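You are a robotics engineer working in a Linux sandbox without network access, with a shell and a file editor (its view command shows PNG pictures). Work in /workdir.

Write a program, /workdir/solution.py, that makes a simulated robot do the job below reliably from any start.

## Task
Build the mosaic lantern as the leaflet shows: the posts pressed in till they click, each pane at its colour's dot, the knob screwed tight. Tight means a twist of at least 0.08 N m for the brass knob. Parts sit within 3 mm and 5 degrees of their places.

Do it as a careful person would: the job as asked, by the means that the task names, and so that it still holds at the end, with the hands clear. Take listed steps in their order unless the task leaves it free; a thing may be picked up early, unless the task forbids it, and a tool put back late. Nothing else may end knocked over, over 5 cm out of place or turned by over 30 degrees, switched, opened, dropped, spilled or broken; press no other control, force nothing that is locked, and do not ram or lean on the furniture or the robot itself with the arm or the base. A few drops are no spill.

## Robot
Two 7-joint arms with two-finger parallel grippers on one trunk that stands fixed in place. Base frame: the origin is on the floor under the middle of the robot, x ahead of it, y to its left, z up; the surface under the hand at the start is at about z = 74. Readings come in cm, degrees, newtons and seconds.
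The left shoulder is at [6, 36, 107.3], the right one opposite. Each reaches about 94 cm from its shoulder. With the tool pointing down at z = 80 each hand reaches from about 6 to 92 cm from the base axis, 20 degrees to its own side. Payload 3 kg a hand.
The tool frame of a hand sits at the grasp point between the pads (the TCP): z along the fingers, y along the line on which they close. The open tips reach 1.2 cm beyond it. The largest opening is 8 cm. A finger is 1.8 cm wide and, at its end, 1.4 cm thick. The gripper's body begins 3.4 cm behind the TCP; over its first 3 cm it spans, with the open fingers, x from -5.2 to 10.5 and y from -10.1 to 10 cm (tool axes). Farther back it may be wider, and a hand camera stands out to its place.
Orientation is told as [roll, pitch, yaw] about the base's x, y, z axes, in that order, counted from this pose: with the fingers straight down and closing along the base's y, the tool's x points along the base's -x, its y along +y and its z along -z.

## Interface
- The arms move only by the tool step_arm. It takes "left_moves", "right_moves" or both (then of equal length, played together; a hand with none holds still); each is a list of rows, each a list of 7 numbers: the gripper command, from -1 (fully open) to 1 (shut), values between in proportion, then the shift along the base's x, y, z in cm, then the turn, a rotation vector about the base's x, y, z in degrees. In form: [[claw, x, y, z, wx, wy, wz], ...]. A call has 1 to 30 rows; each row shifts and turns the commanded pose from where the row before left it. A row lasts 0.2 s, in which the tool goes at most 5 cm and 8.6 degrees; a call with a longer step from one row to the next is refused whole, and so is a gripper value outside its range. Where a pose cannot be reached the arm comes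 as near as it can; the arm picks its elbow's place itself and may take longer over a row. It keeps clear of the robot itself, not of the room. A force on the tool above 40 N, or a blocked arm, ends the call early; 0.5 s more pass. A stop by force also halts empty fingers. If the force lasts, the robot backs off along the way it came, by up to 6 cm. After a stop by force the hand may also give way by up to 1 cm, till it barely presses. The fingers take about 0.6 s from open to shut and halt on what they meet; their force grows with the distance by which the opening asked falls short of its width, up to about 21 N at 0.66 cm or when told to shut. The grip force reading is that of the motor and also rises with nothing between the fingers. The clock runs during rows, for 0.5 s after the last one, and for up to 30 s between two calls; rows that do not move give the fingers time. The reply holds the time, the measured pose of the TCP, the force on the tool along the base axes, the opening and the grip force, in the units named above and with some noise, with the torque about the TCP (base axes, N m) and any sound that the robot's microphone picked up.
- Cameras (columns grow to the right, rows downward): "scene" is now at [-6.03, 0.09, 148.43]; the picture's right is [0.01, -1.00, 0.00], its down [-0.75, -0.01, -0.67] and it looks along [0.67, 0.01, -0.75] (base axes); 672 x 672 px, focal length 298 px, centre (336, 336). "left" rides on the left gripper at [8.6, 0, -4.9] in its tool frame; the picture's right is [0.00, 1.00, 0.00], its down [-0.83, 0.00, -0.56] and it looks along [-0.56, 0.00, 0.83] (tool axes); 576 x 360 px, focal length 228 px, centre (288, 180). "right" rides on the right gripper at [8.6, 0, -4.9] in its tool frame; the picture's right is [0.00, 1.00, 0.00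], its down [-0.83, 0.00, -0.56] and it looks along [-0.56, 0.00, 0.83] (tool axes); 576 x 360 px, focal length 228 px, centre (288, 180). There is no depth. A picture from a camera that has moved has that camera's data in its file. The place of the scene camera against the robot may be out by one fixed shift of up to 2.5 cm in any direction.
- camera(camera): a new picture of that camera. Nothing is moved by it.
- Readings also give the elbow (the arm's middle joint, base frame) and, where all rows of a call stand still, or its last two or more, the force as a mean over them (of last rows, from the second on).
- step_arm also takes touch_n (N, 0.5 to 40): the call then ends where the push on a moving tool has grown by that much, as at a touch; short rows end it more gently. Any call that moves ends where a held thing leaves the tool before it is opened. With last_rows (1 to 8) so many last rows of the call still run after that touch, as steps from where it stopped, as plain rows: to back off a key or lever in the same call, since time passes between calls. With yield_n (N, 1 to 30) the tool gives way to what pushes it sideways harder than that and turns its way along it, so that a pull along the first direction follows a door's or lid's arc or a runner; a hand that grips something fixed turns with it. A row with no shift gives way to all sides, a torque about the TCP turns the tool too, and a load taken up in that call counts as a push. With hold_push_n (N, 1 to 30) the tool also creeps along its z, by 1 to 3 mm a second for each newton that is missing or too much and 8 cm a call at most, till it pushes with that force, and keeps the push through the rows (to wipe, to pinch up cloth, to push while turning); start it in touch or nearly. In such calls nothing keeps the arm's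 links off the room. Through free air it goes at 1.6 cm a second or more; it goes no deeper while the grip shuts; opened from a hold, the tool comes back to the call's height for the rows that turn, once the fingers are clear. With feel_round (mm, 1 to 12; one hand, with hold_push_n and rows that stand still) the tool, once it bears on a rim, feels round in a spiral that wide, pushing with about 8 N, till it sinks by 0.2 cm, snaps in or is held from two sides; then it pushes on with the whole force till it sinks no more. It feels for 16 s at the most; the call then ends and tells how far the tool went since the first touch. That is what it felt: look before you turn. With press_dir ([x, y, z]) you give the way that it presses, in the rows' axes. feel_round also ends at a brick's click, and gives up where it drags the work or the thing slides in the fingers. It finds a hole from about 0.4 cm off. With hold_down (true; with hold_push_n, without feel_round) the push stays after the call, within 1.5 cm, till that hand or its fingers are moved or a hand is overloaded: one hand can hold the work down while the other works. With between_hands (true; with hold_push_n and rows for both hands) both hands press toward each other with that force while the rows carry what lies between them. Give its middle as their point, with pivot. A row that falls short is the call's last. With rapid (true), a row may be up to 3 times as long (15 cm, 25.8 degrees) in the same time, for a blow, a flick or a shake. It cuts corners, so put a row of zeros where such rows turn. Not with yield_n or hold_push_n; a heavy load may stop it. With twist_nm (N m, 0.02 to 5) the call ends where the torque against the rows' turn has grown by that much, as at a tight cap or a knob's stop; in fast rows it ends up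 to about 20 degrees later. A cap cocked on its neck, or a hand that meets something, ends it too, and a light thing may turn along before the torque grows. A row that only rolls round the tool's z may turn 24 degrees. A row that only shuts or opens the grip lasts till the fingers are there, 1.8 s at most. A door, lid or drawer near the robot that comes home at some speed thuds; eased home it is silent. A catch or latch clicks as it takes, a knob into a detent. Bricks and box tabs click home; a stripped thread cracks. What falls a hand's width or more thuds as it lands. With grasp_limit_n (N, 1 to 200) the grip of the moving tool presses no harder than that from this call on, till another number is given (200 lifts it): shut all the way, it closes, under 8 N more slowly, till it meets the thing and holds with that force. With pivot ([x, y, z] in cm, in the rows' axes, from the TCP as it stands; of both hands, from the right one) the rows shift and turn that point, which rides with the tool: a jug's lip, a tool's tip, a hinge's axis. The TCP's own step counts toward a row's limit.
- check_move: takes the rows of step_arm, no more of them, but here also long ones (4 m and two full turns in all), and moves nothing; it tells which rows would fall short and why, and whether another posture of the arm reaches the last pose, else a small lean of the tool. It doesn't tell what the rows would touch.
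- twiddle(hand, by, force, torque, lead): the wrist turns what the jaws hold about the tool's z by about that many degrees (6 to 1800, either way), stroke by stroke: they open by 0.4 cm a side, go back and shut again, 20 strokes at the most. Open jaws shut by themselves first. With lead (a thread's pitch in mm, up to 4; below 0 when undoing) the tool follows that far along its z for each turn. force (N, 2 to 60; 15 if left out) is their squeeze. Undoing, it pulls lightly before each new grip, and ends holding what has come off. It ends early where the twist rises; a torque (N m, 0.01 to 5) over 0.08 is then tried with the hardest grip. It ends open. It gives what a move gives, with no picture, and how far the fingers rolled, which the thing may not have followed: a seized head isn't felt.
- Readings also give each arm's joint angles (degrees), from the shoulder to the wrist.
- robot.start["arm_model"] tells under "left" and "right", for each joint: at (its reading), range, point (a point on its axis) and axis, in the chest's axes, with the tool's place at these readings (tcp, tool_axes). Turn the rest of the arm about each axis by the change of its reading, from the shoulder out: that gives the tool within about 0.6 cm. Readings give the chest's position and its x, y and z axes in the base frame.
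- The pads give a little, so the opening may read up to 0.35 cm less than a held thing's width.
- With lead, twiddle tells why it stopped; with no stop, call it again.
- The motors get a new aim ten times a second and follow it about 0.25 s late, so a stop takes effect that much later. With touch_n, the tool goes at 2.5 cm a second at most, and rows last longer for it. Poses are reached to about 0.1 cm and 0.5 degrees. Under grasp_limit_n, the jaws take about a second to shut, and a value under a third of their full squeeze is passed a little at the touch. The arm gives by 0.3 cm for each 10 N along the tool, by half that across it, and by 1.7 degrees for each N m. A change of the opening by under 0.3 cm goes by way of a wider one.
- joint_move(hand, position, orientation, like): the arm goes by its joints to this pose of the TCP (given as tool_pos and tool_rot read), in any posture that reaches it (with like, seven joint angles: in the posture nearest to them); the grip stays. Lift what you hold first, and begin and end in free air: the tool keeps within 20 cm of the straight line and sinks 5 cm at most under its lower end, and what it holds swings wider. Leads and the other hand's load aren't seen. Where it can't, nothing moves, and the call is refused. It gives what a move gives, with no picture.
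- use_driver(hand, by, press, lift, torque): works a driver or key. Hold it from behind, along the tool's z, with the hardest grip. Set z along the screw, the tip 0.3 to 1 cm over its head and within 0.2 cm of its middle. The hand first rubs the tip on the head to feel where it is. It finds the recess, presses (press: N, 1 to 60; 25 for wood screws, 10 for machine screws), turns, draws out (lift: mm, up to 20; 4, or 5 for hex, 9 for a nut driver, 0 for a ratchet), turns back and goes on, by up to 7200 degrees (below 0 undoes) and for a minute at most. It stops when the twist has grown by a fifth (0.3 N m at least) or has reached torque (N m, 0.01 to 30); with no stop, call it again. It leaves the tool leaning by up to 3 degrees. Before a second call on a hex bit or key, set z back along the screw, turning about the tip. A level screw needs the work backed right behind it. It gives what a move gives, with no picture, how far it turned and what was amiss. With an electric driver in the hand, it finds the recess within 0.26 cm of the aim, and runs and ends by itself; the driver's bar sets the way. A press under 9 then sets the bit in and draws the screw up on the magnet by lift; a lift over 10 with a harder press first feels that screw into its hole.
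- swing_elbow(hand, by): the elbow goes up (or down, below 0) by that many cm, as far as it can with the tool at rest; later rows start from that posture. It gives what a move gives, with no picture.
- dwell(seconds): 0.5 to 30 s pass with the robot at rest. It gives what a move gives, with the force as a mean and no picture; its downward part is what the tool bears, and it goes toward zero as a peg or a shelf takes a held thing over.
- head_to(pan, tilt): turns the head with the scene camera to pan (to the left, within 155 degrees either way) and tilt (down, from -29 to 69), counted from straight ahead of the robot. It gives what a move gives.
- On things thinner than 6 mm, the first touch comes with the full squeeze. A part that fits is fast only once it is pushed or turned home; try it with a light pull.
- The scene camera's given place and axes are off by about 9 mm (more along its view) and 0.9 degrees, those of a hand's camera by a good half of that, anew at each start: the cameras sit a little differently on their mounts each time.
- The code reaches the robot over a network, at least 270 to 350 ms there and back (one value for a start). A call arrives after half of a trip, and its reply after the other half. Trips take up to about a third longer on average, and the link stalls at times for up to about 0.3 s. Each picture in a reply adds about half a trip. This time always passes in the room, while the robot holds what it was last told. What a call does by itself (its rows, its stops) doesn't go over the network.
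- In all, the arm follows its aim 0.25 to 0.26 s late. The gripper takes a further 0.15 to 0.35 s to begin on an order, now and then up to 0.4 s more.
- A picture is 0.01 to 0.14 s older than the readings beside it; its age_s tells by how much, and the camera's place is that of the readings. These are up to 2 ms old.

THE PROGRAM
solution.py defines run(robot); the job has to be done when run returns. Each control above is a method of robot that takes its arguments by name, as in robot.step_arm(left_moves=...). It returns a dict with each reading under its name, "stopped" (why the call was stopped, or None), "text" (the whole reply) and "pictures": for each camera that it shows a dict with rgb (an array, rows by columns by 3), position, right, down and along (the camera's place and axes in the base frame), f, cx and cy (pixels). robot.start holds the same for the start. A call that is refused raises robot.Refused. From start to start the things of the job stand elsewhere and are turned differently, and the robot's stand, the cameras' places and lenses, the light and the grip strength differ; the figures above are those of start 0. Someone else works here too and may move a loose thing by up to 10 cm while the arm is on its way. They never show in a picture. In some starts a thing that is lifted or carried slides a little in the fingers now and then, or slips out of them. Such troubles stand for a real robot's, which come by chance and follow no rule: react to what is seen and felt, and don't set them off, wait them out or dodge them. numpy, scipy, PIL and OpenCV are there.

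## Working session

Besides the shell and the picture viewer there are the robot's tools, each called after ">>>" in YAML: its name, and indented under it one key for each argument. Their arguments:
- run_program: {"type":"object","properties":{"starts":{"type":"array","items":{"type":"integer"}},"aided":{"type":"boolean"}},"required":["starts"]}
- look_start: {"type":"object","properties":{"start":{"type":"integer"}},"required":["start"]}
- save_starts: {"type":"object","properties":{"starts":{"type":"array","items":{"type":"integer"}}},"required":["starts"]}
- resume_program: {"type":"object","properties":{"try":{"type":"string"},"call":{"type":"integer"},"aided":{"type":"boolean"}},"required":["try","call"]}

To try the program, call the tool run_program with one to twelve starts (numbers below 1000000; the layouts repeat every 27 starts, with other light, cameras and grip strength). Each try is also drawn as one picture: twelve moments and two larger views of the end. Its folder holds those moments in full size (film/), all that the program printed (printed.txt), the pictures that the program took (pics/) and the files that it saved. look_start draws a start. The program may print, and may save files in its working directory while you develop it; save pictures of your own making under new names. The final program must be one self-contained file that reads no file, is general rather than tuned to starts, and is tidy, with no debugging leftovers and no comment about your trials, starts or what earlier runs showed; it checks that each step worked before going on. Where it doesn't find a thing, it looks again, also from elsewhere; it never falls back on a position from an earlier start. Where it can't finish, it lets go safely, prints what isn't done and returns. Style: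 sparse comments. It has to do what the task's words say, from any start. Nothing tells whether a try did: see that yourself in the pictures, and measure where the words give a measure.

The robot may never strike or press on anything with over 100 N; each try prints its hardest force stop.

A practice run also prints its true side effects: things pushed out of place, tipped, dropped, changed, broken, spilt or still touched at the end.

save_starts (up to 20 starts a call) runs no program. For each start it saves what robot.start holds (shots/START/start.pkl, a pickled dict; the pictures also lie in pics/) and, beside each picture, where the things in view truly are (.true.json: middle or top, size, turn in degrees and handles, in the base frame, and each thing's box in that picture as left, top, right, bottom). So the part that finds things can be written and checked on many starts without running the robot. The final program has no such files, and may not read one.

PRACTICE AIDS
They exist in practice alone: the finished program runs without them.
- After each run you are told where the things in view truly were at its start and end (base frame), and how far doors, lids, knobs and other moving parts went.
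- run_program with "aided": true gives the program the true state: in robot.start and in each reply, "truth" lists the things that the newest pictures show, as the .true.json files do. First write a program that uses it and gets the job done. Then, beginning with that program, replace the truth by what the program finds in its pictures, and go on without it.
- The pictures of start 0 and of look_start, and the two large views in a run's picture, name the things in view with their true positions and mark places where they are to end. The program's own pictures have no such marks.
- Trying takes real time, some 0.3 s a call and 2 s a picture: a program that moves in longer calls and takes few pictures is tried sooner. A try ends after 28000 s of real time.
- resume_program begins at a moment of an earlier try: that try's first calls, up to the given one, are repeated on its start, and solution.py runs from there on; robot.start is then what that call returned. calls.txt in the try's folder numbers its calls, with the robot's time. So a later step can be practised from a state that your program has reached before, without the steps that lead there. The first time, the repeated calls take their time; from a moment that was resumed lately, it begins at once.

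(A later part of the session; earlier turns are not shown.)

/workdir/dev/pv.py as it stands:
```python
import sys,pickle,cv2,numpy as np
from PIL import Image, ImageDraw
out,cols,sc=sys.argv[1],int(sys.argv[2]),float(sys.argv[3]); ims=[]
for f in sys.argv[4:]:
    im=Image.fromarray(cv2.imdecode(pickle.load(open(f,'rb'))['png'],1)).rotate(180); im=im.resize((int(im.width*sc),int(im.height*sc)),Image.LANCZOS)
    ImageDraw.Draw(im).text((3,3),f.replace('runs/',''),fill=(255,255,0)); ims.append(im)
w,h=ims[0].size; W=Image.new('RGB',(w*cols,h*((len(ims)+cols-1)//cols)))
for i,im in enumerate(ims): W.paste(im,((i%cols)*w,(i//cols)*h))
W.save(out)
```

>>> run_program:
  starts: [20,22,24,25]
  aided: true

```text
start 20: the program crashed; ended at 745 s after 336 calls; force stops 1, the hardest at 40 N; side effects: none; picture: runs/033_start20/film.png
truly, at the start (base frame, cm): lantern base middle [76.4, 8.7, 74.9], turned -90.0 degrees; pillar candle middle [56.3, 5.6, 77.3], turned -152.0 degrees; lantern roof middle [70.7, -14.0, 77.2], turned 46.0 degrees; yellow mosaic pane middle [82.9, 35.4, 79.4], turned 0.0 degrees; green mosaic pane middle [82.9, 39.0, 79.4], turned 0.0 degrees; purple mosaic pane middle [82.9, 31.8, 79.4], turned 0.0 degrees; yellow mosaic pane middle [82.9, 24.6, 79.4], turned 0.0 degrees; green mosaic pane middle [82.9, 21.0, 79.4], turned 0.0 degrees; purple mosaic pane middle [82.9, 28.2, 79.4], turned 0.0 degrees; brass knob middle [57.3, -12.8, 75.3], turned -13.0 degrees; brass post middle [63.0, 31.2, 79.8], turned -125.0 degrees; brass post middle [60.2, 27.1, 79.8], turned -125.0 degrees; brass post middle [57.4, 22.9, 79.8], turned -125.0 degrees; brass post middle [67.2, 28.3, 79.8], turned -125.0 degrees; brass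 post middle [64.3, 24.2, 79.8], turned -125.0 degrees; brass post middle [61.5, 20.1, 79.8], turned -125.0 degrees
truly, at the end (base frame, cm): lantern base middle [68.3, 4.0, 74.9], turned -93.0 degrees; pillar candle middle [68.2, 4.0, 77.9], turned -150.0 degrees; lantern roof middle [70.7, -14.0, 77.2], turned 46.0 degrees; yellow mosaic pane middle [70.6, -0.6, 79.6], turned 27.0 degrees; green mosaic pane middle [73.0, 16.6, 74.2], turned -77.0 degrees; purple mosaic pane middle [82.9, 31.8, 79.4], turned 0.0 degrees; yellow mosaic pane middle [65.9, 8.6, 79.6], turned 27.0 degrees; green mosaic pane middle [82.9, 21.0, 79.4], turned 0.0 degrees; purple mosaic pane middle [82.9, 28.4, 79.4], turned 0.0 degrees; brass knob middle [57.3, -12.8, 75.3], turned -13.0 degrees; brass post middle [68.0, -2.0, 79.9], turned -123.0 degrees; brass post middle [73.6, 6.8, 79.9], turned 20.0 degrees; brass post middle [73.3, 0.8, 79.9], turned -167.0 degrees; brass post middle [63.2, 7.2, 79.9], turned -138.0 degrees; brass post middle [62.9, 1.2, 79.9], turned -138.0 degrees; brass post middle [68.6, 10.0, 79.9], turned -153.0 degrees
 the left arm was stopped on its way
   fallen 239.2 post q0.82 n4 [68.  18.  74.6] in None ERR [-0.04  0.03 -0.05] tilt 90.0/90
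   plan post (np.float64(14.1), 'left', 'put down', array([68.4, 13.7, 75.6]), 'slant', 10, 'on part', array([-1. ,  0. ,  9.5]))
   plan post (np.float64(14.1), 'left', 'put down', array([68.4, 13.7, 75.6]), 'slant', 10, 'on part', array([-1. ,  0. ,  9.5]))
   fallen 301.4 post q0.80 n4 [57.7 -2.3 74.6] in None ERR [ 0.01 -0.04 -0.05] tilt 90.0/90
   plan post (np.float64(5.4), 'right', 'hand over', array([56.1,  0.5, 75.3]), 'slant', 0, 'on part', array([-0.8,  0. ,  2. ]))
   plan post (np.float64(5.4), 'right', 'hand over', array([56.1,  0.5, 75.3]), 'slant', 0, 'on part', array([-0.8,  0. ,  2. ]))
   shown 352.2 post q0.80 [ 2.05 -0.    0.7 ] ERR [ 0.1  -0.06 -0.07] tilt 0.5/0
   DROP 693.9 green pane row 12 from [83.  39.3 85.1]
Trouble: the green pane slipped out of the fingers
   fallen 718.7 green pane q0.84 n4 [73.  16.6 74.2] in None ERR [-0.01 -0.02  0.  ] tilt 90.0/90
   fallen 744.5 green pane q0.87 n4 [73.  16.6 74.2] in None ERR [-0.02 -0.03  0.  ] tilt 90.0/90
Traceback (most recent call last):
  File "solution.py", line 1672, in run
    job.build()
    ~~~~~~~~~^^
  File "solution.py", line 1651, in build
    self.step()
    ~~~~~~~~~^^
  File "solution.py", line 1633, in step
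    part = self.next_part()
  File "solution.py", line 1619, in next_part
    return min((part for part in self.waiting() if part.kind == self.waiting()[0].kind), key=rank)
  File "solution.py", line 1615, in rank
    stuck = part.fallen and not self.plan_rescue(part, self.base.pose @ self.seat_for(part))
                                ~~~~~~~~~~~~~~~~^^^^^^^^^^^^^^^^^^^^^^^^^^^^^^^^^^^^^^^^^^^^
  File "solution.py", line 1720, in _w
    before={p:p.pose for p in self.parts}; r=f(self,*a,**k); show(self,r,before,*a); return r
                                             ~^^^^^^^^^^^^^
  File "solution.py", line 1407, in plan_rescue
    poses = [part.pose] + [part.pose @ shift(z=10) @ turn(y=180)] * (part.kind == "pane" and lean(part.pose) > 45)
                          ~~~~~~~~~~~~~~~~~~~~~~~~~~~~~~~~~~~~~~~~^~~~~~~~~~~~~~~~~~~~~~~~~~~~~~~~~~~~~~~~~~~~~~~~
TypeError: can't multiply sequence by non-int of type 'numpy.bool'

start 22: the program ran to its end; ended at 1080 s after 464 calls; force stops 0; side effects: wl post on the floor; picture: runs/033_start22/film.png
truly, at the start (base frame, cm): lantern base middle [76.7, -8.3, 74.9], turned -73.0 degrees; pillar candle middle [60.7, -18.7, 77.3], turned -55.0 degrees; lantern roof middle [79.4, -25.4, 77.2], turned -90.0 degrees; yellow mosaic pane middle [82.9, 21.3, 79.4], turned 0.0 degrees; green mosaic pane middle [82.9, 24.9, 79.4], turned 0.0 degrees; purple mosaic pane middle [82.9, 17.7, 79.4], turned 0.0 degrees; yellow mosaic pane middle [82.9, 10.5, 79.4], turned 0.0 degrees; green mosaic pane middle [82.9, 6.9, 79.4], turned 0.0 degrees; purple mosaic pane middle [82.9, 14.1, 79.4], turned 0.0 degrees; brass knob middle [60.3, -26.4, 75.3], turned -160.0 degrees; brass post middle [63.7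, 20.6, 79.8], turned -101.0 degrees; brass post middle [62.8, 15.7, 79.8], turned -101.0 degrees; brass post middle [61.8, 10.7, 79.8], turned -101.0 degrees; brass post middle [68.6, 19.6, 79.8], turned -101.0 degrees; brass post middle [67.7, 14.7, 79.8], turned -101.0 degrees; brass post middle [66.8, 9.8, 79.8], turned -101.0 degrees
truly, at the end (base frame, cm): lantern base middle [64.6, -2.0, 74.9], turned -71.0 degrees; pillar candle middle [64.5, -2.0, 77.9], turned -53.0 degrees; lantern roof middle [79.4, -25.4, 77.2], turned -90.0 degrees; yellow mosaic pane middle [82.9, 21.3, 79.4], turned 0.0 degrees; green mosaic pane middle [82.9, 24.9, 79.4], turned 0.0 degrees; purple mosaic pane middle [82.9, 17.7, 79.4], turned 0.0 degrees; yellow mosaic pane middle [82.9, 10.5, 79.4], turned 0.0 degrees; green mosaic pane middle [82.9, 6.9, 79.4], turned 0.0 degrees; purple mosaic pane middle [82.9, 14.1, 79.4], turned 0.0 degrees; brass knob middle [60.3, -26.4, 75.3], turned -160.0 degrees; brass post middle [70.5, -3.1, 79.9], turned -100.0 degrees; brass post middle [66.6, -7.7, 79.9], turned -131.0 degrees; brass post middle [68.5, 2.5, 79.9], turned -101.0 degrees; brass post middle [67.5, 17.6, 0.6], turned 130.0 degrees; brass post middle [67.7, 14.7, 79.8], turned -101.0 degrees; brass post middle [66.8, 9.8, 79.8], turned -101.0 degrees
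.6/0
   fallen 693.4 post q0.17 n6 [64.9 46.1 75.9] in None ERR [-30.38  -8.36  -3.9 ] tilt 112.6/0
   fallen 706.1 post q0.21 n6 [63.8 45.  78.2] in None ERR [-14.17 -27.08  -1.6 ] tilt 52.7/0
   fallen 727.7 post q0.20 n6 [63.8 45.  78.2] in None ERR [-29.01  -9.64  -1.6 ] tilt 52.7/0
   fallen 739.8 post q0.28 n6 [65.1 45.8 76.4] in None ERR [ 10.55 -29.41  -3.35] tilt 64.4/0
Trouble: the post cannot be found
   fallen 762.5 post q0.17 n4 [65.1 45.8 76.4] in None ERR [-30.16  -8.16  -3.35] tilt 64.4/0
   fallen 774.5 post q0.74 n2 [58.9 39.1 82.6] in None ERR [  8.85 -24.39   2.83] tilt 136.8/0
   fallen 794.4 post q0.10 n6 [58.9 39.1 82.6] in None ERR [-20.82 -15.49   2.83] tilt 136.8/0
   fallen 805.7 post q0.28 n4 [63.  44.5 77.9] in None ERR [  4.72 -29.84  -1.92] tilt 43.6/0
   fallen 827.2 post q0.15 n6 [63.  44.5 77.9] in None ERR [-28.32 -10.53  -1.92] tilt 43.6/0
   fallen 839.4 post q0.22 n6 [64.9 46.1 77.2] in None ERR [  2.82 -31.35  -2.55] tilt 124.0/0
   fallen 860.9 post q0.15 n6 [64.9 46.1 77.2] in None ERR [-30.31  -8.49  -2.55] tilt 124.0/0
   fallen 873.8 post q0.21 n6 [64.1 45.4 77.1] in None ERR [ 20.69 -22.96  -2.71] tilt 121.6/0
   fallen 895.5 post q0.16 n6 [64.1 45.4 77.1] in None ERR [-29.47  -9.31  -2.71] tilt 121.6/0
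   fallen 905.5 post q0.25 n6 [64.3 45.8 76.9] in None ERR [ 11.08 -29.23  -2.89] tilt 119.1/0
Trouble: the post cannot be found
   fallen 928.0 post q0.17 n4 [64.3 45.8 76.9] in None ERR [-29.94  -8.97  -2.89] tilt 119.1/0
   fallen 939.5 post q0.57 n2 [62.6 41.9 82.4] in None ERR [  5.18 -27.19   2.62] tilt 132.4/0
   fallen 959.3 post q0.13 n6 [62.6 41.9 82.4] in None ERR [-25.17 -11.52   2.62] tilt 132.4/0
   fallen 970.8 post q0.16 n4 [62.6 41.9 82.4] in None ERR [  5.18 -27.19   2.62] tilt 132.4/0
   fallen 991.9 post q0.09 n6 [62.6 41.9 82.4] in None ERR [-25.21 -11.43   2.62] tilt 132.4/0
   fallen 1004.5 post q0.24 n6 [64.4 45.8 76.8] in None ERR [  3.42 -31.04  -2.95] tilt 118.2/0
   fallen 1026.3 post q0.17 n6 [64.4 45.8 76.8] in None ERR [-29.96  -8.81  -2.95] tilt 118.2/0
   fallen 1038.7 post q0.28 n6 [65.  45.9 75.5] in None ERR [-15.68 -27.16  -4.34] tilt 76.6/0
   fallen 1060.2 post q0.19 n6 [65.  45.9 75.5] in None ERR [-30.24  -8.33  -4.34] tilt 76.6/0
   fallen 1072.0 post q0.21 n6 [64.9 46.1 77. ] in None ERR [ 10.74 -29.64  -2.83] tilt 57.5/0
Trouble: the post cannot be found
Not fitted: post, post, post, green pane, yellow pane, purple pane, purple pane, yellow pane, green pane, roof, knob

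start 24: the program crashed; ended at 754 s after 328 calls; force stops 0; side effects: none; picture: runs/033_start24/film.png
truly, at the start (base frame, cm): lantern base middle [66.0, -0.3, 74.9], turned 64.0 degrees; pillar candle middle [61.1, 16.9, 77.3], turned -131.0 degrees; lantern roof middle [74.3, -17.0, 77.2], turned -132.0 degrees; yellow mosaic pane middle [82.9, 35.4, 79.4], turned 0.0 degrees; green mosaic pane middle [82.9, 39.0, 79.4], turned 0.0 degrees; purple mosaic pane middle [82.9, 31.8, 79.4], turned 0.0 degrees; yellow mosaic pane middle [82.9, 24.6, 79.4], turned 0.0 degrees; green mosaic pane middle [82.9, 21.0, 79.4], turned 0.0 degrees; purple mosaic pane middle [82.9, 28.2, 79.4], turned 0.0 degrees; brass knob middle [58.2, -11.7, 75.3], turned 118.0 degrees; brass post middle [64.1, 30.1, 79.8], turned -78.0 degrees; brass post middle [65.2, 25.2, 79.8], turned -78.0 degrees; brass post middle [66.2, 20.3, 79.8], turned -78.0 degrees; brass post middle [69.0, 31.1, 79.8], turned -78.0 degrees; brass post middle [70.1, 26.3, 79.8], turned -78.0 degrees; brass post middle [71.1, 21.4, 79.8], turned -78.0 degrees
truly, at the end (base frame, cm): lantern base middle [66.2, -0.3, 74.9], turned 63.0 degrees; pillar candle middle [66.2, -0.3, 77.9], turned -155.0 degrees; lantern roof middle [74.3, -17.0, 77.2], turned -132.0 degrees; yellow mosaic pane middle [66.5, -5.5, 79.6], turned 3.0 degrees; yellow mosaic pane middle [60.1, 9.9, 74.2], turned -63.0 degrees; green mosaic pane middle [82.9, 21.0, 79.4], turned 0.0 degrees; brass knob middle [58.2, -11.7, 75.3], turned 118.0 degrees; brass post middle [69.5, -5.3, 79.9], turned -86.0 degrees; brass post middle [72.2, 0.1, 79.9], turned -115.0 degrees; brass post middle [63.5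, -5.7, 79.9], turned 30.0 degrees; brass post middle [68.8, 5.1, 79.9], turned -87.0 degrees; brass post middle [60.2, -0.7, 79.9], turned -71.0 degrees; brass post middle [62.9, 4.7, 79.9], turned -116.0 degrees; post holder middle [67.6, 25.7, 74.9], turned -78.0 degrees; pane holder middle [82.9, 30.2, 74.9], turned -90.0 degrees; lamp lens middle [59.9, -53.3, 74.9], turned -90.0 degrees
, 12.4, 75.3]), 'slant', 0, 'on part', array([-0.8,  0. ,  6.5]))
   plan post (np.float64(11.4), 'right', 'put down', array([63.5, 12.4, 75.3]), 'slant', 0, 'on part', array([-0.8,  0. ,  6.5]))
   fallen 420.5 post q0.81 n4 [58.1 16.8 74.6] in None ERR [0.02 0.05 0.05] tilt 90.0/90
   plan post (np.float64(4.3), 'right', 'hand over', array([58.1, 13.6, 75.3]), 'slant', 0, 'on part', array([-0.8,  0. ,  2. ]))
   plan post (np.float64(4.3), 'right', 'hand over', array([58.1, 13.6, 75.3]), 'slant', 0, 'on part', array([-0.8,  0. ,  2. ]))
   shown 464.0 post q0.79 [2.15 0.07 0.85] ERR [-0.05 -0.01 -0.18] tilt 0.2/0
!!STOP 704.2 _play<travel<views_from<inspect stopped in row 15 (left hand): the held thing left the tool; the commanded pose is now the measured one
Trouble: the yellow pane slipped out of the fingers
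   fallen 720.0 yellow pane q0.35 n4 [ 72.3 -19.1  76.4] in None ERR [ 5.73 13.59 -3.16] tilt 61.3/0
   fallen 733.0 yellow pane q0.66 n2 [60.3 10.1 74.1] in None ERR [-0.18 -0.15 -0.1 ] tilt 88.5/90
   fallen 753.5 yellow pane q0.56 n6 [60.2  9.9 74.2] in None ERR [-0.06  0.11  0.  ] tilt 90.0/90
Traceback (most recent call last):
  File "solution.py", line 1672, in run
    job.build()
    ~~~~~~~~~^^
  File "solution.py", line 1651, in build
    self.step()
    ~~~~~~~~~^^
  File "solution.py", line 1633, in step
    part = self.next_part()
  File "solution.py", line 1619, in next_part
    return min((part for part in self.waiting() if part.kind == self.waiting()[0].kind), key=rank)
  File "solution.py", line 1615, in rank
    stuck = part.fallen and not self.plan_rescue(part, self.base.pose @ self.seat_for(part))
                                ~~~~~~~~~~~~~~~~^^^^^^^^^^^^^^^^^^^^^^^^^^^^^^^^^^^^^^^^^^^^
  File "solution.py", line 1720, in _w
    before={p:p.pose for p in self.parts}; r=f(self,*a,**k); show(self,r,before,*a); return r
                                             ~^^^^^^^^^^^^^
  File "solution.py", line 1407, in plan_rescue
    poses = [part.pose] + [part.pose @ shift(z=10) @ turn(y=180)] * (part.kind == "pane" and lean(part.pose) > 45)
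                          ~~~~~~~~~~~~~~~~~~~~~~~~~~~~~~~~~~~~~~~~^~~~~~~~~~~~~~~~~~~~~~~~~~~~~~~~~~~~~~~~~~~~~~~~
TypeError: can't multiply sequence by non-int of type 'numpy.bool'

start 25: the program crashed; ended at 622 s after 275 calls; force stops 0; side effects: none; picture: runs/033_start25/film.png
truly, at the start (base frame, cm): lantern base middle [75.4, 6.8, 74.9], turned -91.0 degrees; pillar candle middle [60.4, -4.2, 77.3], turned 93.0 degrees; lantern roof middle [81.3, -13.0, 77.2], turned -112.0 degrees; yellow mosaic pane middle [82.9, 35.4, 79.4], turned 0.0 degrees; green mosaic pane middle [82.9, 39.0, 79.4], turned 0.0 degrees; purple mosaic pane middle [82.9, 31.8, 79.4], turned 0.0 degrees; yellow mosaic pane middle [82.9, 24.6, 79.4], turned 0.0 degrees; green mosaic pane middle [82.9, 21.0, 79.4], turned 0.0 degrees; purple mosaic pane middle [82.9, 28.2, 79.4], turned 0.0 degrees; brass knob middle [59.6, -13.6, 75.3], turned 142.0 degrees; brass post middle [58.3, 28.0, 79.8], turned -58.0 degrees; brass post middle [61.0, 23.8, 79.8], turned -58.0 degrees; brass post middle [63.7, 19.5, 79.8], turned -58.0 degrees; brass post middle [62.5, 30.7, 79.8], turned -58.0 degrees; brass post middle [65.2, 26.4, 79.8], turned -58.0 degrees; brass post middle [67.9, 22.2, 79.8], turned -58.0 degrees
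truly, at the end (base frame, cm): lantern base middle [68.2, 4.1, 74.9], turned -93.0 degrees; pillar candle middle [68.1, 4.1, 77.9], turned 92.0 degrees; lantern roof middle [81.3, -13.0, 77.2], turned -112.0 degrees; yellow mosaic pane middle [71.5, 15.4, 74.2], turned -69.0 degrees; green mosaic pane middle [82.9, 38.9, 79.4], turned 0.0 degrees; purple mosaic pane middle [82.9, 31.7, 79.4], turned 0.0 degrees; yellow mosaic pane middle [82.9, 24.5, 79.4], turned 0.0 degrees; green mosaic pane middle [82.9, 20.9, 79.4], turned 0.0 degrees; purple mosaic pane middle [82.9, 28.1, 79.4], turned 0.0 degrees; brass knob middle [59.6, -13.6, 75.3], turned 142.0 degrees; brass post middle [73.2, 0.8, 79.9], turned -78.0 degrees; brass post middle [73.6, 6.8, 79.9], turned -79.0 degrees; brass post middle [68.5, 10.1, 79.9], turned -74.0 degrees; brass post middle [67.9, -1.9, 79.9], turned -78.0 degrees; brass post middle [62.8, 1.4, 79.9], turned -94.0 degrees; brass post middle [63.2, 7.4, 79.9], turned -64.0 degrees

   fallen 351.9 post q0.77 n4 [55.9 13.1 74.6] in None ERR [ 0.04  0.05 -0.05] tilt 90.0/90
   plan post (np.float64(4.3), 'right', 'hand over', array([55.9, 10. , 75.3]), 'slant', 0, 'on part', array([-0.8,  0. ,  2. ]))
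   plan post (np.float64(4.3), 'right', 'hand over', array([55.9, 10. , 75.3]), 'slant', 0, 'on part', array([-0.8,  0. ,  2. ]))
Trouble: the post cannot be gripped
   fallen 399.2 post q0.75 n4 [58.9 12.6 74.6] in None ERR [-0.02 -0.02  0.05] tilt 90.0/90
   plan post (np.float64(5.0), 'right', 'hand over', array([59.4,  9.5, 75.3]), 'slant', 0, 'on part', array([-0.8,  0. ,  2. ]))
   plan post (np.float64(5.0), 'right', 'hand over', array([59.4,  9.5, 75.3]), 'slant', 0, 'on part', array([-0.8,  0. ,  2. ]))
   shown 441.2 post q0.73 [2.16 0.06 0.62] ERR [-0.06 -0.07 -0.15] tilt 0.8/0
   DROP 574.8 yellow pane row 9 from [83.  35.4 85.4]
Trouble: the yellow pane slipped out of the fingers
   fallen 595.8 yellow pane q0.62 n4 [71.6 15.3 74.2] in None ERR [-0.02  0.12  0.  ] tilt 90.0/90
   fallen 621.0 yellow pane q0.55 n4 [71.7 15.3 74.1] in None ERR [ 0.01  0.22 -0.12] tilt 88.7/90
Traceback (most recent call last):
  File "solution.py", line 1672, in run
    job.build()
    ~~~~~~~~~^^
  File "solution.py", line 1651, in build
    self.step()
    ~~~~~~~~~^^
  File "solution.py", line 1633, in step
    part = self.next_part()
  File "solution.py", line 1619, in next_part
    return min((part for part in self.waiting() if part.kind == self.waiting()[0].kind), key=rank)
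  File "solution.py", line 1615, in rank
    stuck = part.fallen and not self.plan_rescue(part, self.base.pose @ self.seat_for(part))
                                ~~~~~~~~~~~~~~~~^^^^^^^^^^^^^^^^^^^^^^^^^^^^^^^^^^^^^^^^^^^^
  File "solution.py", line 1720, in _w
    before={p:p.pose for p in self.parts}; r=f(self,*a,**k); show(self,r,before,*a); return r
                                             ~^^^^^^^^^^^^^
  File "solution.py", line 1407, in plan_rescue
    poses = [part.pose] + [part.pose @ shift(z=10) @ turn(y=180)] * (part.kind == "pane" and lean(part.pose) > 45)
                          ~~~~~~~~~~~~~~~~~~~~~~~~~~~~~~~~~~~~~~~~^~~~~~~~~~~~~~~~~~~~~~~~~~~~~~~~~~~~~~~~~~~~~~~~
TypeError: can't multiply sequence by non-int of type 'numpy.bool'
```

```bash
cd /workdir; for s in 20 22 24 25; do echo "== $s"; grep -v "^   plan\|^  File\|^    " runs/033_start$s/printed.txt | head -14 | cut -c1-150; done; echo; grep -n -B8 -A4 "STOP" runs/033_start20/log.txt | cut -c1-250 | head -30
```

```text
== 20
   DROP 178.9 post row 5 from [60.2 27.1 85.1]
Trouble: the post slipped out of the fingers
   fallen 200.6 post q0.84 n4 [68.4 18.1 74.6] in None ERR [ 0.    0.06 -0.05] tilt 90.0/90
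!!STOP 218.7 _play<jaws<grip<rescue stopped in row 1 (left hand): the force on the tool passed its limit at 40 N (the readings are from after the stop
Trouble: the left arm was stopped on its way
   fallen 239.2 post q0.82 n4 [68.  18.  74.6] in None ERR [-0.04  0.03 -0.05] tilt 90.0/90
   fallen 301.4 post q0.80 n4 [57.7 -2.3 74.6] in None ERR [ 0.01 -0.04 -0.05] tilt 90.0/90
   shown 352.2 post q0.80 [ 2.05 -0.    0.7 ] ERR [ 0.1  -0.06 -0.07] tilt 0.5/0
   DROP 693.9 green pane row 12 from [83.  39.3 85.1]
Trouble: the green pane slipped out of the fingers
   fallen 718.7 green pane q0.84 n4 [73.  16.6 74.2] in None ERR [-0.01 -0.02  0.  ] tilt 90.0/90
   fallen 744.5 green pane q0.87 n4 [73.  16.6 74.2] in None ERR [-0.02 -0.03  0.  ] tilt 90.0/90
Traceback (most recent call last):
TypeError: can't multiply sequence by non-int of type 'numpy.bool'
== 22
   DROP 238.1 post row 10 from [68.6 19.6 85.3]
Trouble: the post slipped out of the fingers
   fallen 263.4 post q0.27 n4 [65.6 44.5 75.3] in None ERR [ 21.42 -20.85  -4.46] tilt 78.2/0
   fallen 273.9 post q0.74 n2 [58.9 38.9 83. ] in None ERR [  8.82 -24.23   3.16] tilt 138.3/0
   fallen 293.8 post q0.12 n6 [58.9 38.9 83. ] in None ERR [-20.59 -15.52   3.16] tilt 138.3/0
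   fallen 305.0 post q0.20 n4 [58.9 38.9 83. ] in None ERR [  8.82 -24.23   3.16] tilt 138.3/0
   fallen 326.3 post q0.00 n6 [58.9 38.9 83. ] in None ERR [-20.65 -15.45   3.16] tilt 138.3/0
   fallen 337.3 post q0.25 n6 [64.8 46.  76.5] in None ERR [  2.86 -31.3   -3.35] tilt 112.9/0
   fallen 359.1 post q0.22 n6 [64.6 46.5 77. ] in None ERR [-30.74  -8.84  -2.83] tilt 57.5/0
   fallen 372.0 post q0.21 n6 [65.  46.2 77. ] in None ERR [ 20.35 -24.21  -2.78] tilt 56.7/0
   fallen 394.3 post q0.21 n6 [64.7 46.3 77.2] in None ERR [-30.6   -8.43  -2.63] tilt 122.8/0
   fallen 405.8 post q0.24 n6 [64.  45.4 77.2] in None ERR [ -4.4  -30.57  -2.6 ] tilt 123.2/0
Trouble: the post cannot be found
   fallen 428.2 post q0.15 n4 [64.  45.4 77.2] in None ERR [-29.39  -9.5   -2.6 ] tilt 123.2/0
== 24
   DROP 209.3 post row 11 from [66.1 20.4 85.1]
Trouble: the post slipped out of the fingers
   fallen 235.5 post q0.78 n4 [63.4 -5.8 76.4] in None ERR [ 0.01 -0.04  0.05] tilt 90.0/90
   fallen 302.0 post q0.84 n4 [62.4 11.9 74.6] in None ERR [-0.01 -0.03 -0.05] tilt 90.0/90
Trouble: the post slipped out of the fingers
!!STOP 328.1 _play<travel<use<circle stopped in row 1 (right hand): the held thing left the tool; the commanded pose is now the measured one
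Trouble: the right arm was stopped on its way
   fallen 349.4 post q0.85 n4 [62.4 11.8 74.6] in None ERR [ 0.07 -0.   -0.05] tilt 90.0/90
   fallen 420.5 post q0.81 n4 [58.1 16.8 74.6] in None ERR [0.02 0.05 0.05] tilt 90.0/90
   shown 464.0 post q0.79 [2.15 0.07 0.85] ERR [-0.05 -0.01 -0.18] tilt 0.2/0
!!STOP 704.2 _play<travel<views_from<inspect stopped in row 15 (left hand): the held thing left the tool; the commanded pose is now the measured one
Trouble: the yellow pane slipped out of the fingers
   fallen 720.0 yellow pane q0.35 n4 [ 72.3 -19.1  76.4] in None ERR [ 5.73 13.59 -3.16] tilt 61.3/0
   fallen 733.0 yellow pane q0.66 n2 [60.3 10.1 74.1] in None ERR [-0.18 -0.15 -0.1 ] tilt 88.5/90
== 25
   DROP 246.2 post row 10 from [63.7 19.6 85.2]
Trouble: the post slipped out of the fingers
   fallen 268.8 post q0.80 n4 [72.1 18.3 74.6] in None ERR [-0.05  0.01 -0.05] tilt 90.0/90
   fallen 291.9 post q0.81 n4 [72.1 18.3 74.6] in None ERR [-0.04  0.01 -0.05] tilt 90.0/90
   fallen 351.9 post q0.77 n4 [55.9 13.1 74.6] in None ERR [ 0.04  0.05 -0.05] tilt 90.0/90
Trouble: the post cannot be gripped
   fallen 399.2 post q0.75 n4 [58.9 12.6 74.6] in None ERR [-0.02 -0.02  0.05] tilt 90.0/90
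   shown 441.2 post q0.73 [2.16 0.06 0.62] ERR [-0.06 -0.07 -0.15] tilt 0.8/0
   DROP 574.8 yellow pane row 9 from [83.  35.4 85.4]
Trouble: the yellow pane slipped out of the fingers
   fallen 595.8 yellow pane q0.62 n4 [71.6 15.3 74.2] in None ERR [-0.02  0.12  0.  ] tilt 90.0/90
   fallen 621.0 yellow pane q0.55 n4 [71.7 15.3 74.1] in None ERR [ 0.01  0.22 -0.12] tilt 88.7/90
Traceback (most recent call last):
TypeError: can't multiply sequence by non-int of type 'numpy.bool'
```

```bash
cd /workdir; grep -n -B12 -A1 "cannot be gripped" runs/033_start25/log.txt | cut -c1-230; grep -n -A6 "DROP" runs/033_start22/log.txt | cut -c1-230 | tail -16
```

```text
205-   see 351.9 holder True q0.77 [ 0.03 -0.02  0.  ] lean 0.0 
206-   fallen 351.9 post q0.77 n4 [55.9 13.1 74.6] in None ERR [ 0.04  0.05 -0.05] tilt 90.0/90
207-   plan post (np.float64(4.3), 'right', 'hand over', array([55.9, 10. , 75.3]), 'slant', 0, 'on part', array([-0.8,  0. ,  2. ]))
208-   plan post (np.float64(4.3), 'right', 'hand over', array([55.9, 10. , 75.3]), 'slant', 0, 'on part', array([-0.8,  0. ,  2. ]))
209-359.9 l _play<travel<use<rescue p[47.97, 42.08, 103.83] r[0.0, 0.0, -0.3] F[0.4, -0.4, 0.1] M[0.06, 0.29, -0.04] T[0.02, 0.01, -0.03] w8.0 j4 144.2 j7 -13.9 
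210-364.2 r _play<travel<rescue p[56.23, 9.95, 84.38] r[-0.1, 0.1, 90.6] F[0.8, 0.1, -0.5] M[0.48, 0.18, -0.57] T[-0.02, 0.01, 0.0] w2.43 j4 94.9 j7 -31.6 
211-368.2 r _play<rescue p[55.79, 10.19, 77.91] r[0.0, -0.3, 90.6] F[-0.4, 0.7, 0.1] M[-0.09, -0.2, -0.4] T[0.0, -0.01, 0.01] w2.43 j4 93.6 j7 -29.8 
212-369.5 r _play<settle<rescue p[55.96, 9.96, 77.69] r[0.0, -0.3, 90.6] F[-0.4, 0.0, -0.3] M T[0.0, -0.03, 0.01] w2.43 j4 93.6 j7 -30.0 
213-373.3 r _play<rescue p[55.88, 9.82, 75.21] r[0.0, 0.0, 90.3] F[0.9, -0.1, 0.6] M[0.53, -0.39, 0.46] T[0.02, 0.02, 0.0] w2.43 j4 92.4 j7 -29.2 
214-374.6 r _play<jaws<grip<rescue p[55.88, 9.82, 75.21] r[0.0, 0.0, 90.3] F[-0.1, -0.2, 0.7] M[0.09, -0.11, 0.07] T[0.0, 0.03, 0.01] w0.0 j4 92.5 j7 -29.2 
215-376.2 r _play<jaws<grip<rescue p[55.88, 9.82, 75.21] r[0.0, 0.0, 90.3] F[0.2, 0.0, 0.9] M[-0.02, 0.11, 0.1] T[0.01, 0.02, -0.02] w2.4 j4 92.4 j7 -29.2 
216-378.9 r _play<rescue p[56.07, 10.0, 84.42] r[0.0, 0.0, 90.3] F[0.5, -0.8, 0.3] M[0.09, -0.21, 0.24] T[-0.01, 0.04, 0.03] w2.4 j4 95.1 j7 -31.5 
217:Trouble: the post cannot be gripped
218-383.2 r _play<travel<use<circle p[47.81, -41.97, 103.62] r[0.2, 0.1, 0.0] F[-0.4, 0.5, -0.1] M[-0.01, -0.74, 0.66] T[0.02, -0.01, -0.03] w2.4 j4 144.5 j7 -13.4 
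147:   DROP 238.1 post row 10 from [68.6 19.6 85.3]
148-243.8 l _play<travel<views_from<inspect p[62.42, -5.68, 98.0] r[-0.1, -0.3, -55.4] F[0.1, -0.4, -0.7] M[0.17, 0.11, -0.08] T[-0.03, 0.02, -0.02] w0.0 j4 86.2 j7 -5.2 heard: thud
149-Trouble: the post slipped out of the fingers
150-247.4 l _play<travel<use<circle p[47.99, 41.92, 103.95] r[0.1, 0.3, -0.2] F[0.5, -0.2, -0.5] M[-0.14, 0.56, -0.28] T[0.03, 0.01, -0.02] w0.0 j4 143.7 j7 -16.0 
151-251.0 r _play<travel<look_at<circle p[60.58, -4.0, 89.98] r[0.1, 0.3, -41.8] F[0.5, -1.1, -1.0] M[-0.05, 0.19, -0.51] T[0.01, -0.01, -0.03] w7.97 j4 107.7 j7 86.9 
152-   PIC 27 circle
153-255.1 r _play<travel<look_at<circle p[60.07, -6.48, 89.99] r[-0.1, -0.1, 18.1] F[-0.1, -0.1, -0.5] M[0.1, -0.14, -0.53] T[0.0, 0.0, 0.04] w7.97 j4 111.2 j7 29.7 
```

```bash
cd /workdir; grep -n "plan post" runs/033_start20/log.txt | head -3 | cut -c1-200; grep -n "^2[01][0-9]\.[0-9] l" runs/033_start20/log.txt | tail -8 | cut -c1-240;  echo; grep -n "^3[12][0-9]\.[0-9] \|^30[2-9]\.[0-9] " runs/033_start24/log.txt | cut -c1-240; echo; grep -n "^3[23][0-9]\.[0-9] " runs/033_start25/log.txt | cut -c1-200; python dev/pv.py /tmp/a.png 2 1 $(ls runs/033_start20/v*circle.pkl | head -2) $(ls runs/033_start22/v*overview.pkl | sed -n '3,4p')
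```

```text
118:   plan post (np.float64(11.9), 'left', 'put down', array([68.8, 15.2, 75.3]), 'slant', 0, 'on part', array([-0.8,  0. ,  8. ]))
119:   plan post (np.float64(11.9), 'left', 'put down', array([68.8, 15.2, 75.3]), 'slant', 0, 'on part', array([-0.8,  0. ,  8. ]))
138:   plan post (np.float64(14.1), 'left', 'put down', array([68.4, 13.7, 75.6]), 'slant', 10, 'on part', array([-1. ,  0. ,  9.5]))
114:200.6 l _play<travel<look_at<circle p[69.39, 15.86, 90.05] r[0.0, -0.1, -134.2] F[0.3, -0.1, -0.1] M[0.22, -0.02, -0.04] T[0.0, -0.02, 0.01] w7.97 j4 98.2 j7 -94.8 
120:204.8 l _play<get_clear<rescue p[69.38, 15.88, 97.57] r[0.0, -0.1, -134.2] F[-0.2, 0.8, -0.6] M T[-0.04, 0.05, 0.0] w7.97 j4 96.2 j7 -97.7 
121:208.1 l _play<travel<rescue p[68.63, 15.36, 84.18] r[0.0, 0.1, -83.8] F[-0.1, 0.2, 0.2] M[0.17, -0.01, -0.65] T[-0.01, 0.01, -0.03] w2.47 j4 100.1 j7 -45.4 
122:212.0 l _play<rescue p[68.86, 15.18, 77.83] r[0.0, 0.1, -83.8] F[0.0, -0.3, 0.1] M[0.11, -0.63, 0.01] T[0.0, 0.02, 0.0] w2.47 j4 97.2 j7 -43.0 
123:213.3 l _play<settle<rescue p[68.79, 15.16, 77.85] r[0.0, 0.1, -83.8] F[-0.5, 0.4, -0.1] M T[0.01, 0.02, -0.03] w2.47 j4 97.5 j7 -42.9 
124:217.4 l _play<rescue p[68.77, 15.21, 75.24] r[0.0, 0.1, -83.8] F[0.0, 0.5, 1.8] M[0.04, 1.04, 1.39] T[0.0, 0.04, 0.01] w2.47 j4 96.2 j7 -42.4 
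125:218.7 l _play<jaws<grip<rescue p[68.81, 15.2, 75.25] r[-0.1, -0.3, -83.7] F[-1.6, -0.6, 1.8] M[-1.04, 0.59, 3.4] T[-0.01, -0.04, 0.02] w1.63 j4 96.2 j7 -42.7 stopped in row 1 (left hand): the force on the tool passed its limit at 40 N (

163:302.0 l _play<travel<look_at<circle p[64.27, 13.45, 89.95] r[-0.3, 0.1, -138.3] F[0.2, 0.0, 0.1] M[0.33, -0.03, -0.78] T[0.0, 0.04, 0.0] w7.99 j4 109.4 j7 -102.0 
169:310.3 l _play<travel<use<rescue p[48.07, 42.23, 103.96] r[0.3, -0.4, -0.1] F[0.0, 0.1, 0.2] M[-0.44, 0.49, 0.12] T[0.03, -0.03, -0.02] w7.99 j4 144.0 j7 -17.1 
170:314.6 r _play<travel<rescue p[59.77, 10.45, 84.42] r[0.1, -0.2, 30.3] F[-0.2, -0.1, 0.9] M[0.29, 0.21, -0.6] T[0.03, -0.03, 0.03] w2.46 j4 85.5 j7 -8.4 
171:318.6 r _play<rescue p[59.57, 10.19, 77.74] r[0.0, -0.1, 29.8] F[0.1, -0.2, -0.2] M[0.16, 0.21, -0.16] T[0.02, -0.02, 0.01] w2.46 j4 84.0 j7 -10.6 
172:319.9 r _play<settle<rescue p[59.59, 10.32, 77.76] r[0.0, -0.1, 29.8] F[-0.7, -0.7, 0.2] M T[-0.03, -0.01, -0.03] w2.46 j4 83.7 j7 -10.5 
173:323.8 r _play<rescue p[59.76, 10.32, 75.29] r[0.0, -0.1, 30.3] F[-0.1, 0.4, 0.0] M[-0.11, 0.01, -0.21] T[-0.06, 0.0, -0.05] w2.46 j4 81.9 j7 -11.3 
174:325.3 r _play<jaws<grip<rescue p[59.77, 10.33, 75.31] r[0.3, 0.3, 30.3] F[0.4, -0.1, 0.4] M[-0.11, 0.07, 0.05] T[0.02, -0.01, -0.03] w0.98 j4 81.5 j7 -11.3 
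175:327.0 r _play<draw_out<rescue p[59.82, 10.3, 77.8] r[0.3, 0.3, 30.3] F[0.0, -0.3, 0.2] M T[-0.01, 0.04, 0.03] w0.0 j4 82.8 j7 -11.2 
177:328.1 r _play<travel<use<circle p[59.88, 10.29, 77.95] r[0.3, 0.2, 30.3] F[-0.3, 0.5, 0.9] M T[0.03, 0.0, -0.02] w0.0 j4 82.7 j7 -11.4 stopped in row 1 (right hand): the held thing left the tool; the commanded pose is now the measured o

190:320.5 l _play<travel<put_down<rescue p[56.03, 10.05, 78.86] r[0.1, -0.1, -89.9] F[0.2, -1.1, -1.2] M[0.12, -0.35, -0.73] T[0.0, 0.02, -0.02] w0.99 j4 121.3 j7 -38.3 
191:324.1 l _play<put_down<rescue p[56.21, 9.98, 75.38] r[0.1, 0.0, -89.9] F[-0.6, 0.5, -0.2] M T[0.05, -0.02, 0.01] w0.99 j4 119.1 j7 -36.3 stopped in row 14 (left hand): TOUCH
192:325.9 l _play<jaws<let_go<put_down p[56.21, 9.99, 75.38] r[0.1, 0.0, -89.9] F[0.4, 0.3, -0.6] M[-0.2, -0.13, 0.04] T[0.01, -0.01, -0.02] w2.15 j4 119.1 j7 -36.3 
193:327.5 l _play<withdraw<put_down<rescue p[56.16, 10.1, 80.31] r[0.1, 0.0, -89.9] F[-0.6, -0.2, 0.0] M T[0.0, 0.01, 0.02] w2.15 j4 121.8 j7 -39.6 
194:330.0 l _play<travel<withdraw<put_down p[52.21, 26.02, 104.2] r[0.3, -0.3, -90.0] F[-0.5, 0.5, -0.2] M T[0.02, 0.01, 0.02] w2.15 j4 135.4 j7 -86.0 
195:333.6 l _play<travel<withdraw<put_down p[47.93, 41.92, 103.85] r[-0.4, 0.2, 0.0] F[0.8, 0.3, -0.8] M[-0.11, 0.36, 0.25] T[-0.02, 0.05, -0.01] w2.15 j4 143.5 j7 -22.0 
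196:335.9 l withdraw<put_down<rescue p[48.01, 42.05, 103.98] r[0.0, -0.1, 0.0] F[0.2, -0.5, 0.4] M T[0.01, -0.01, 0.0] w2.15 j4 144.1 j7 -7.2 
197:339.2 l _play<travel<look_at<circle p[54.39, 11.13, 89.76] r[0.1, 0.0, 45.6] F[0.4, 0.3, 0.1] M[0.06, -0.17, -0.21] T[0.02, 0.0, -0.04] w8.0 j4 128.2 j7 78.2 
```

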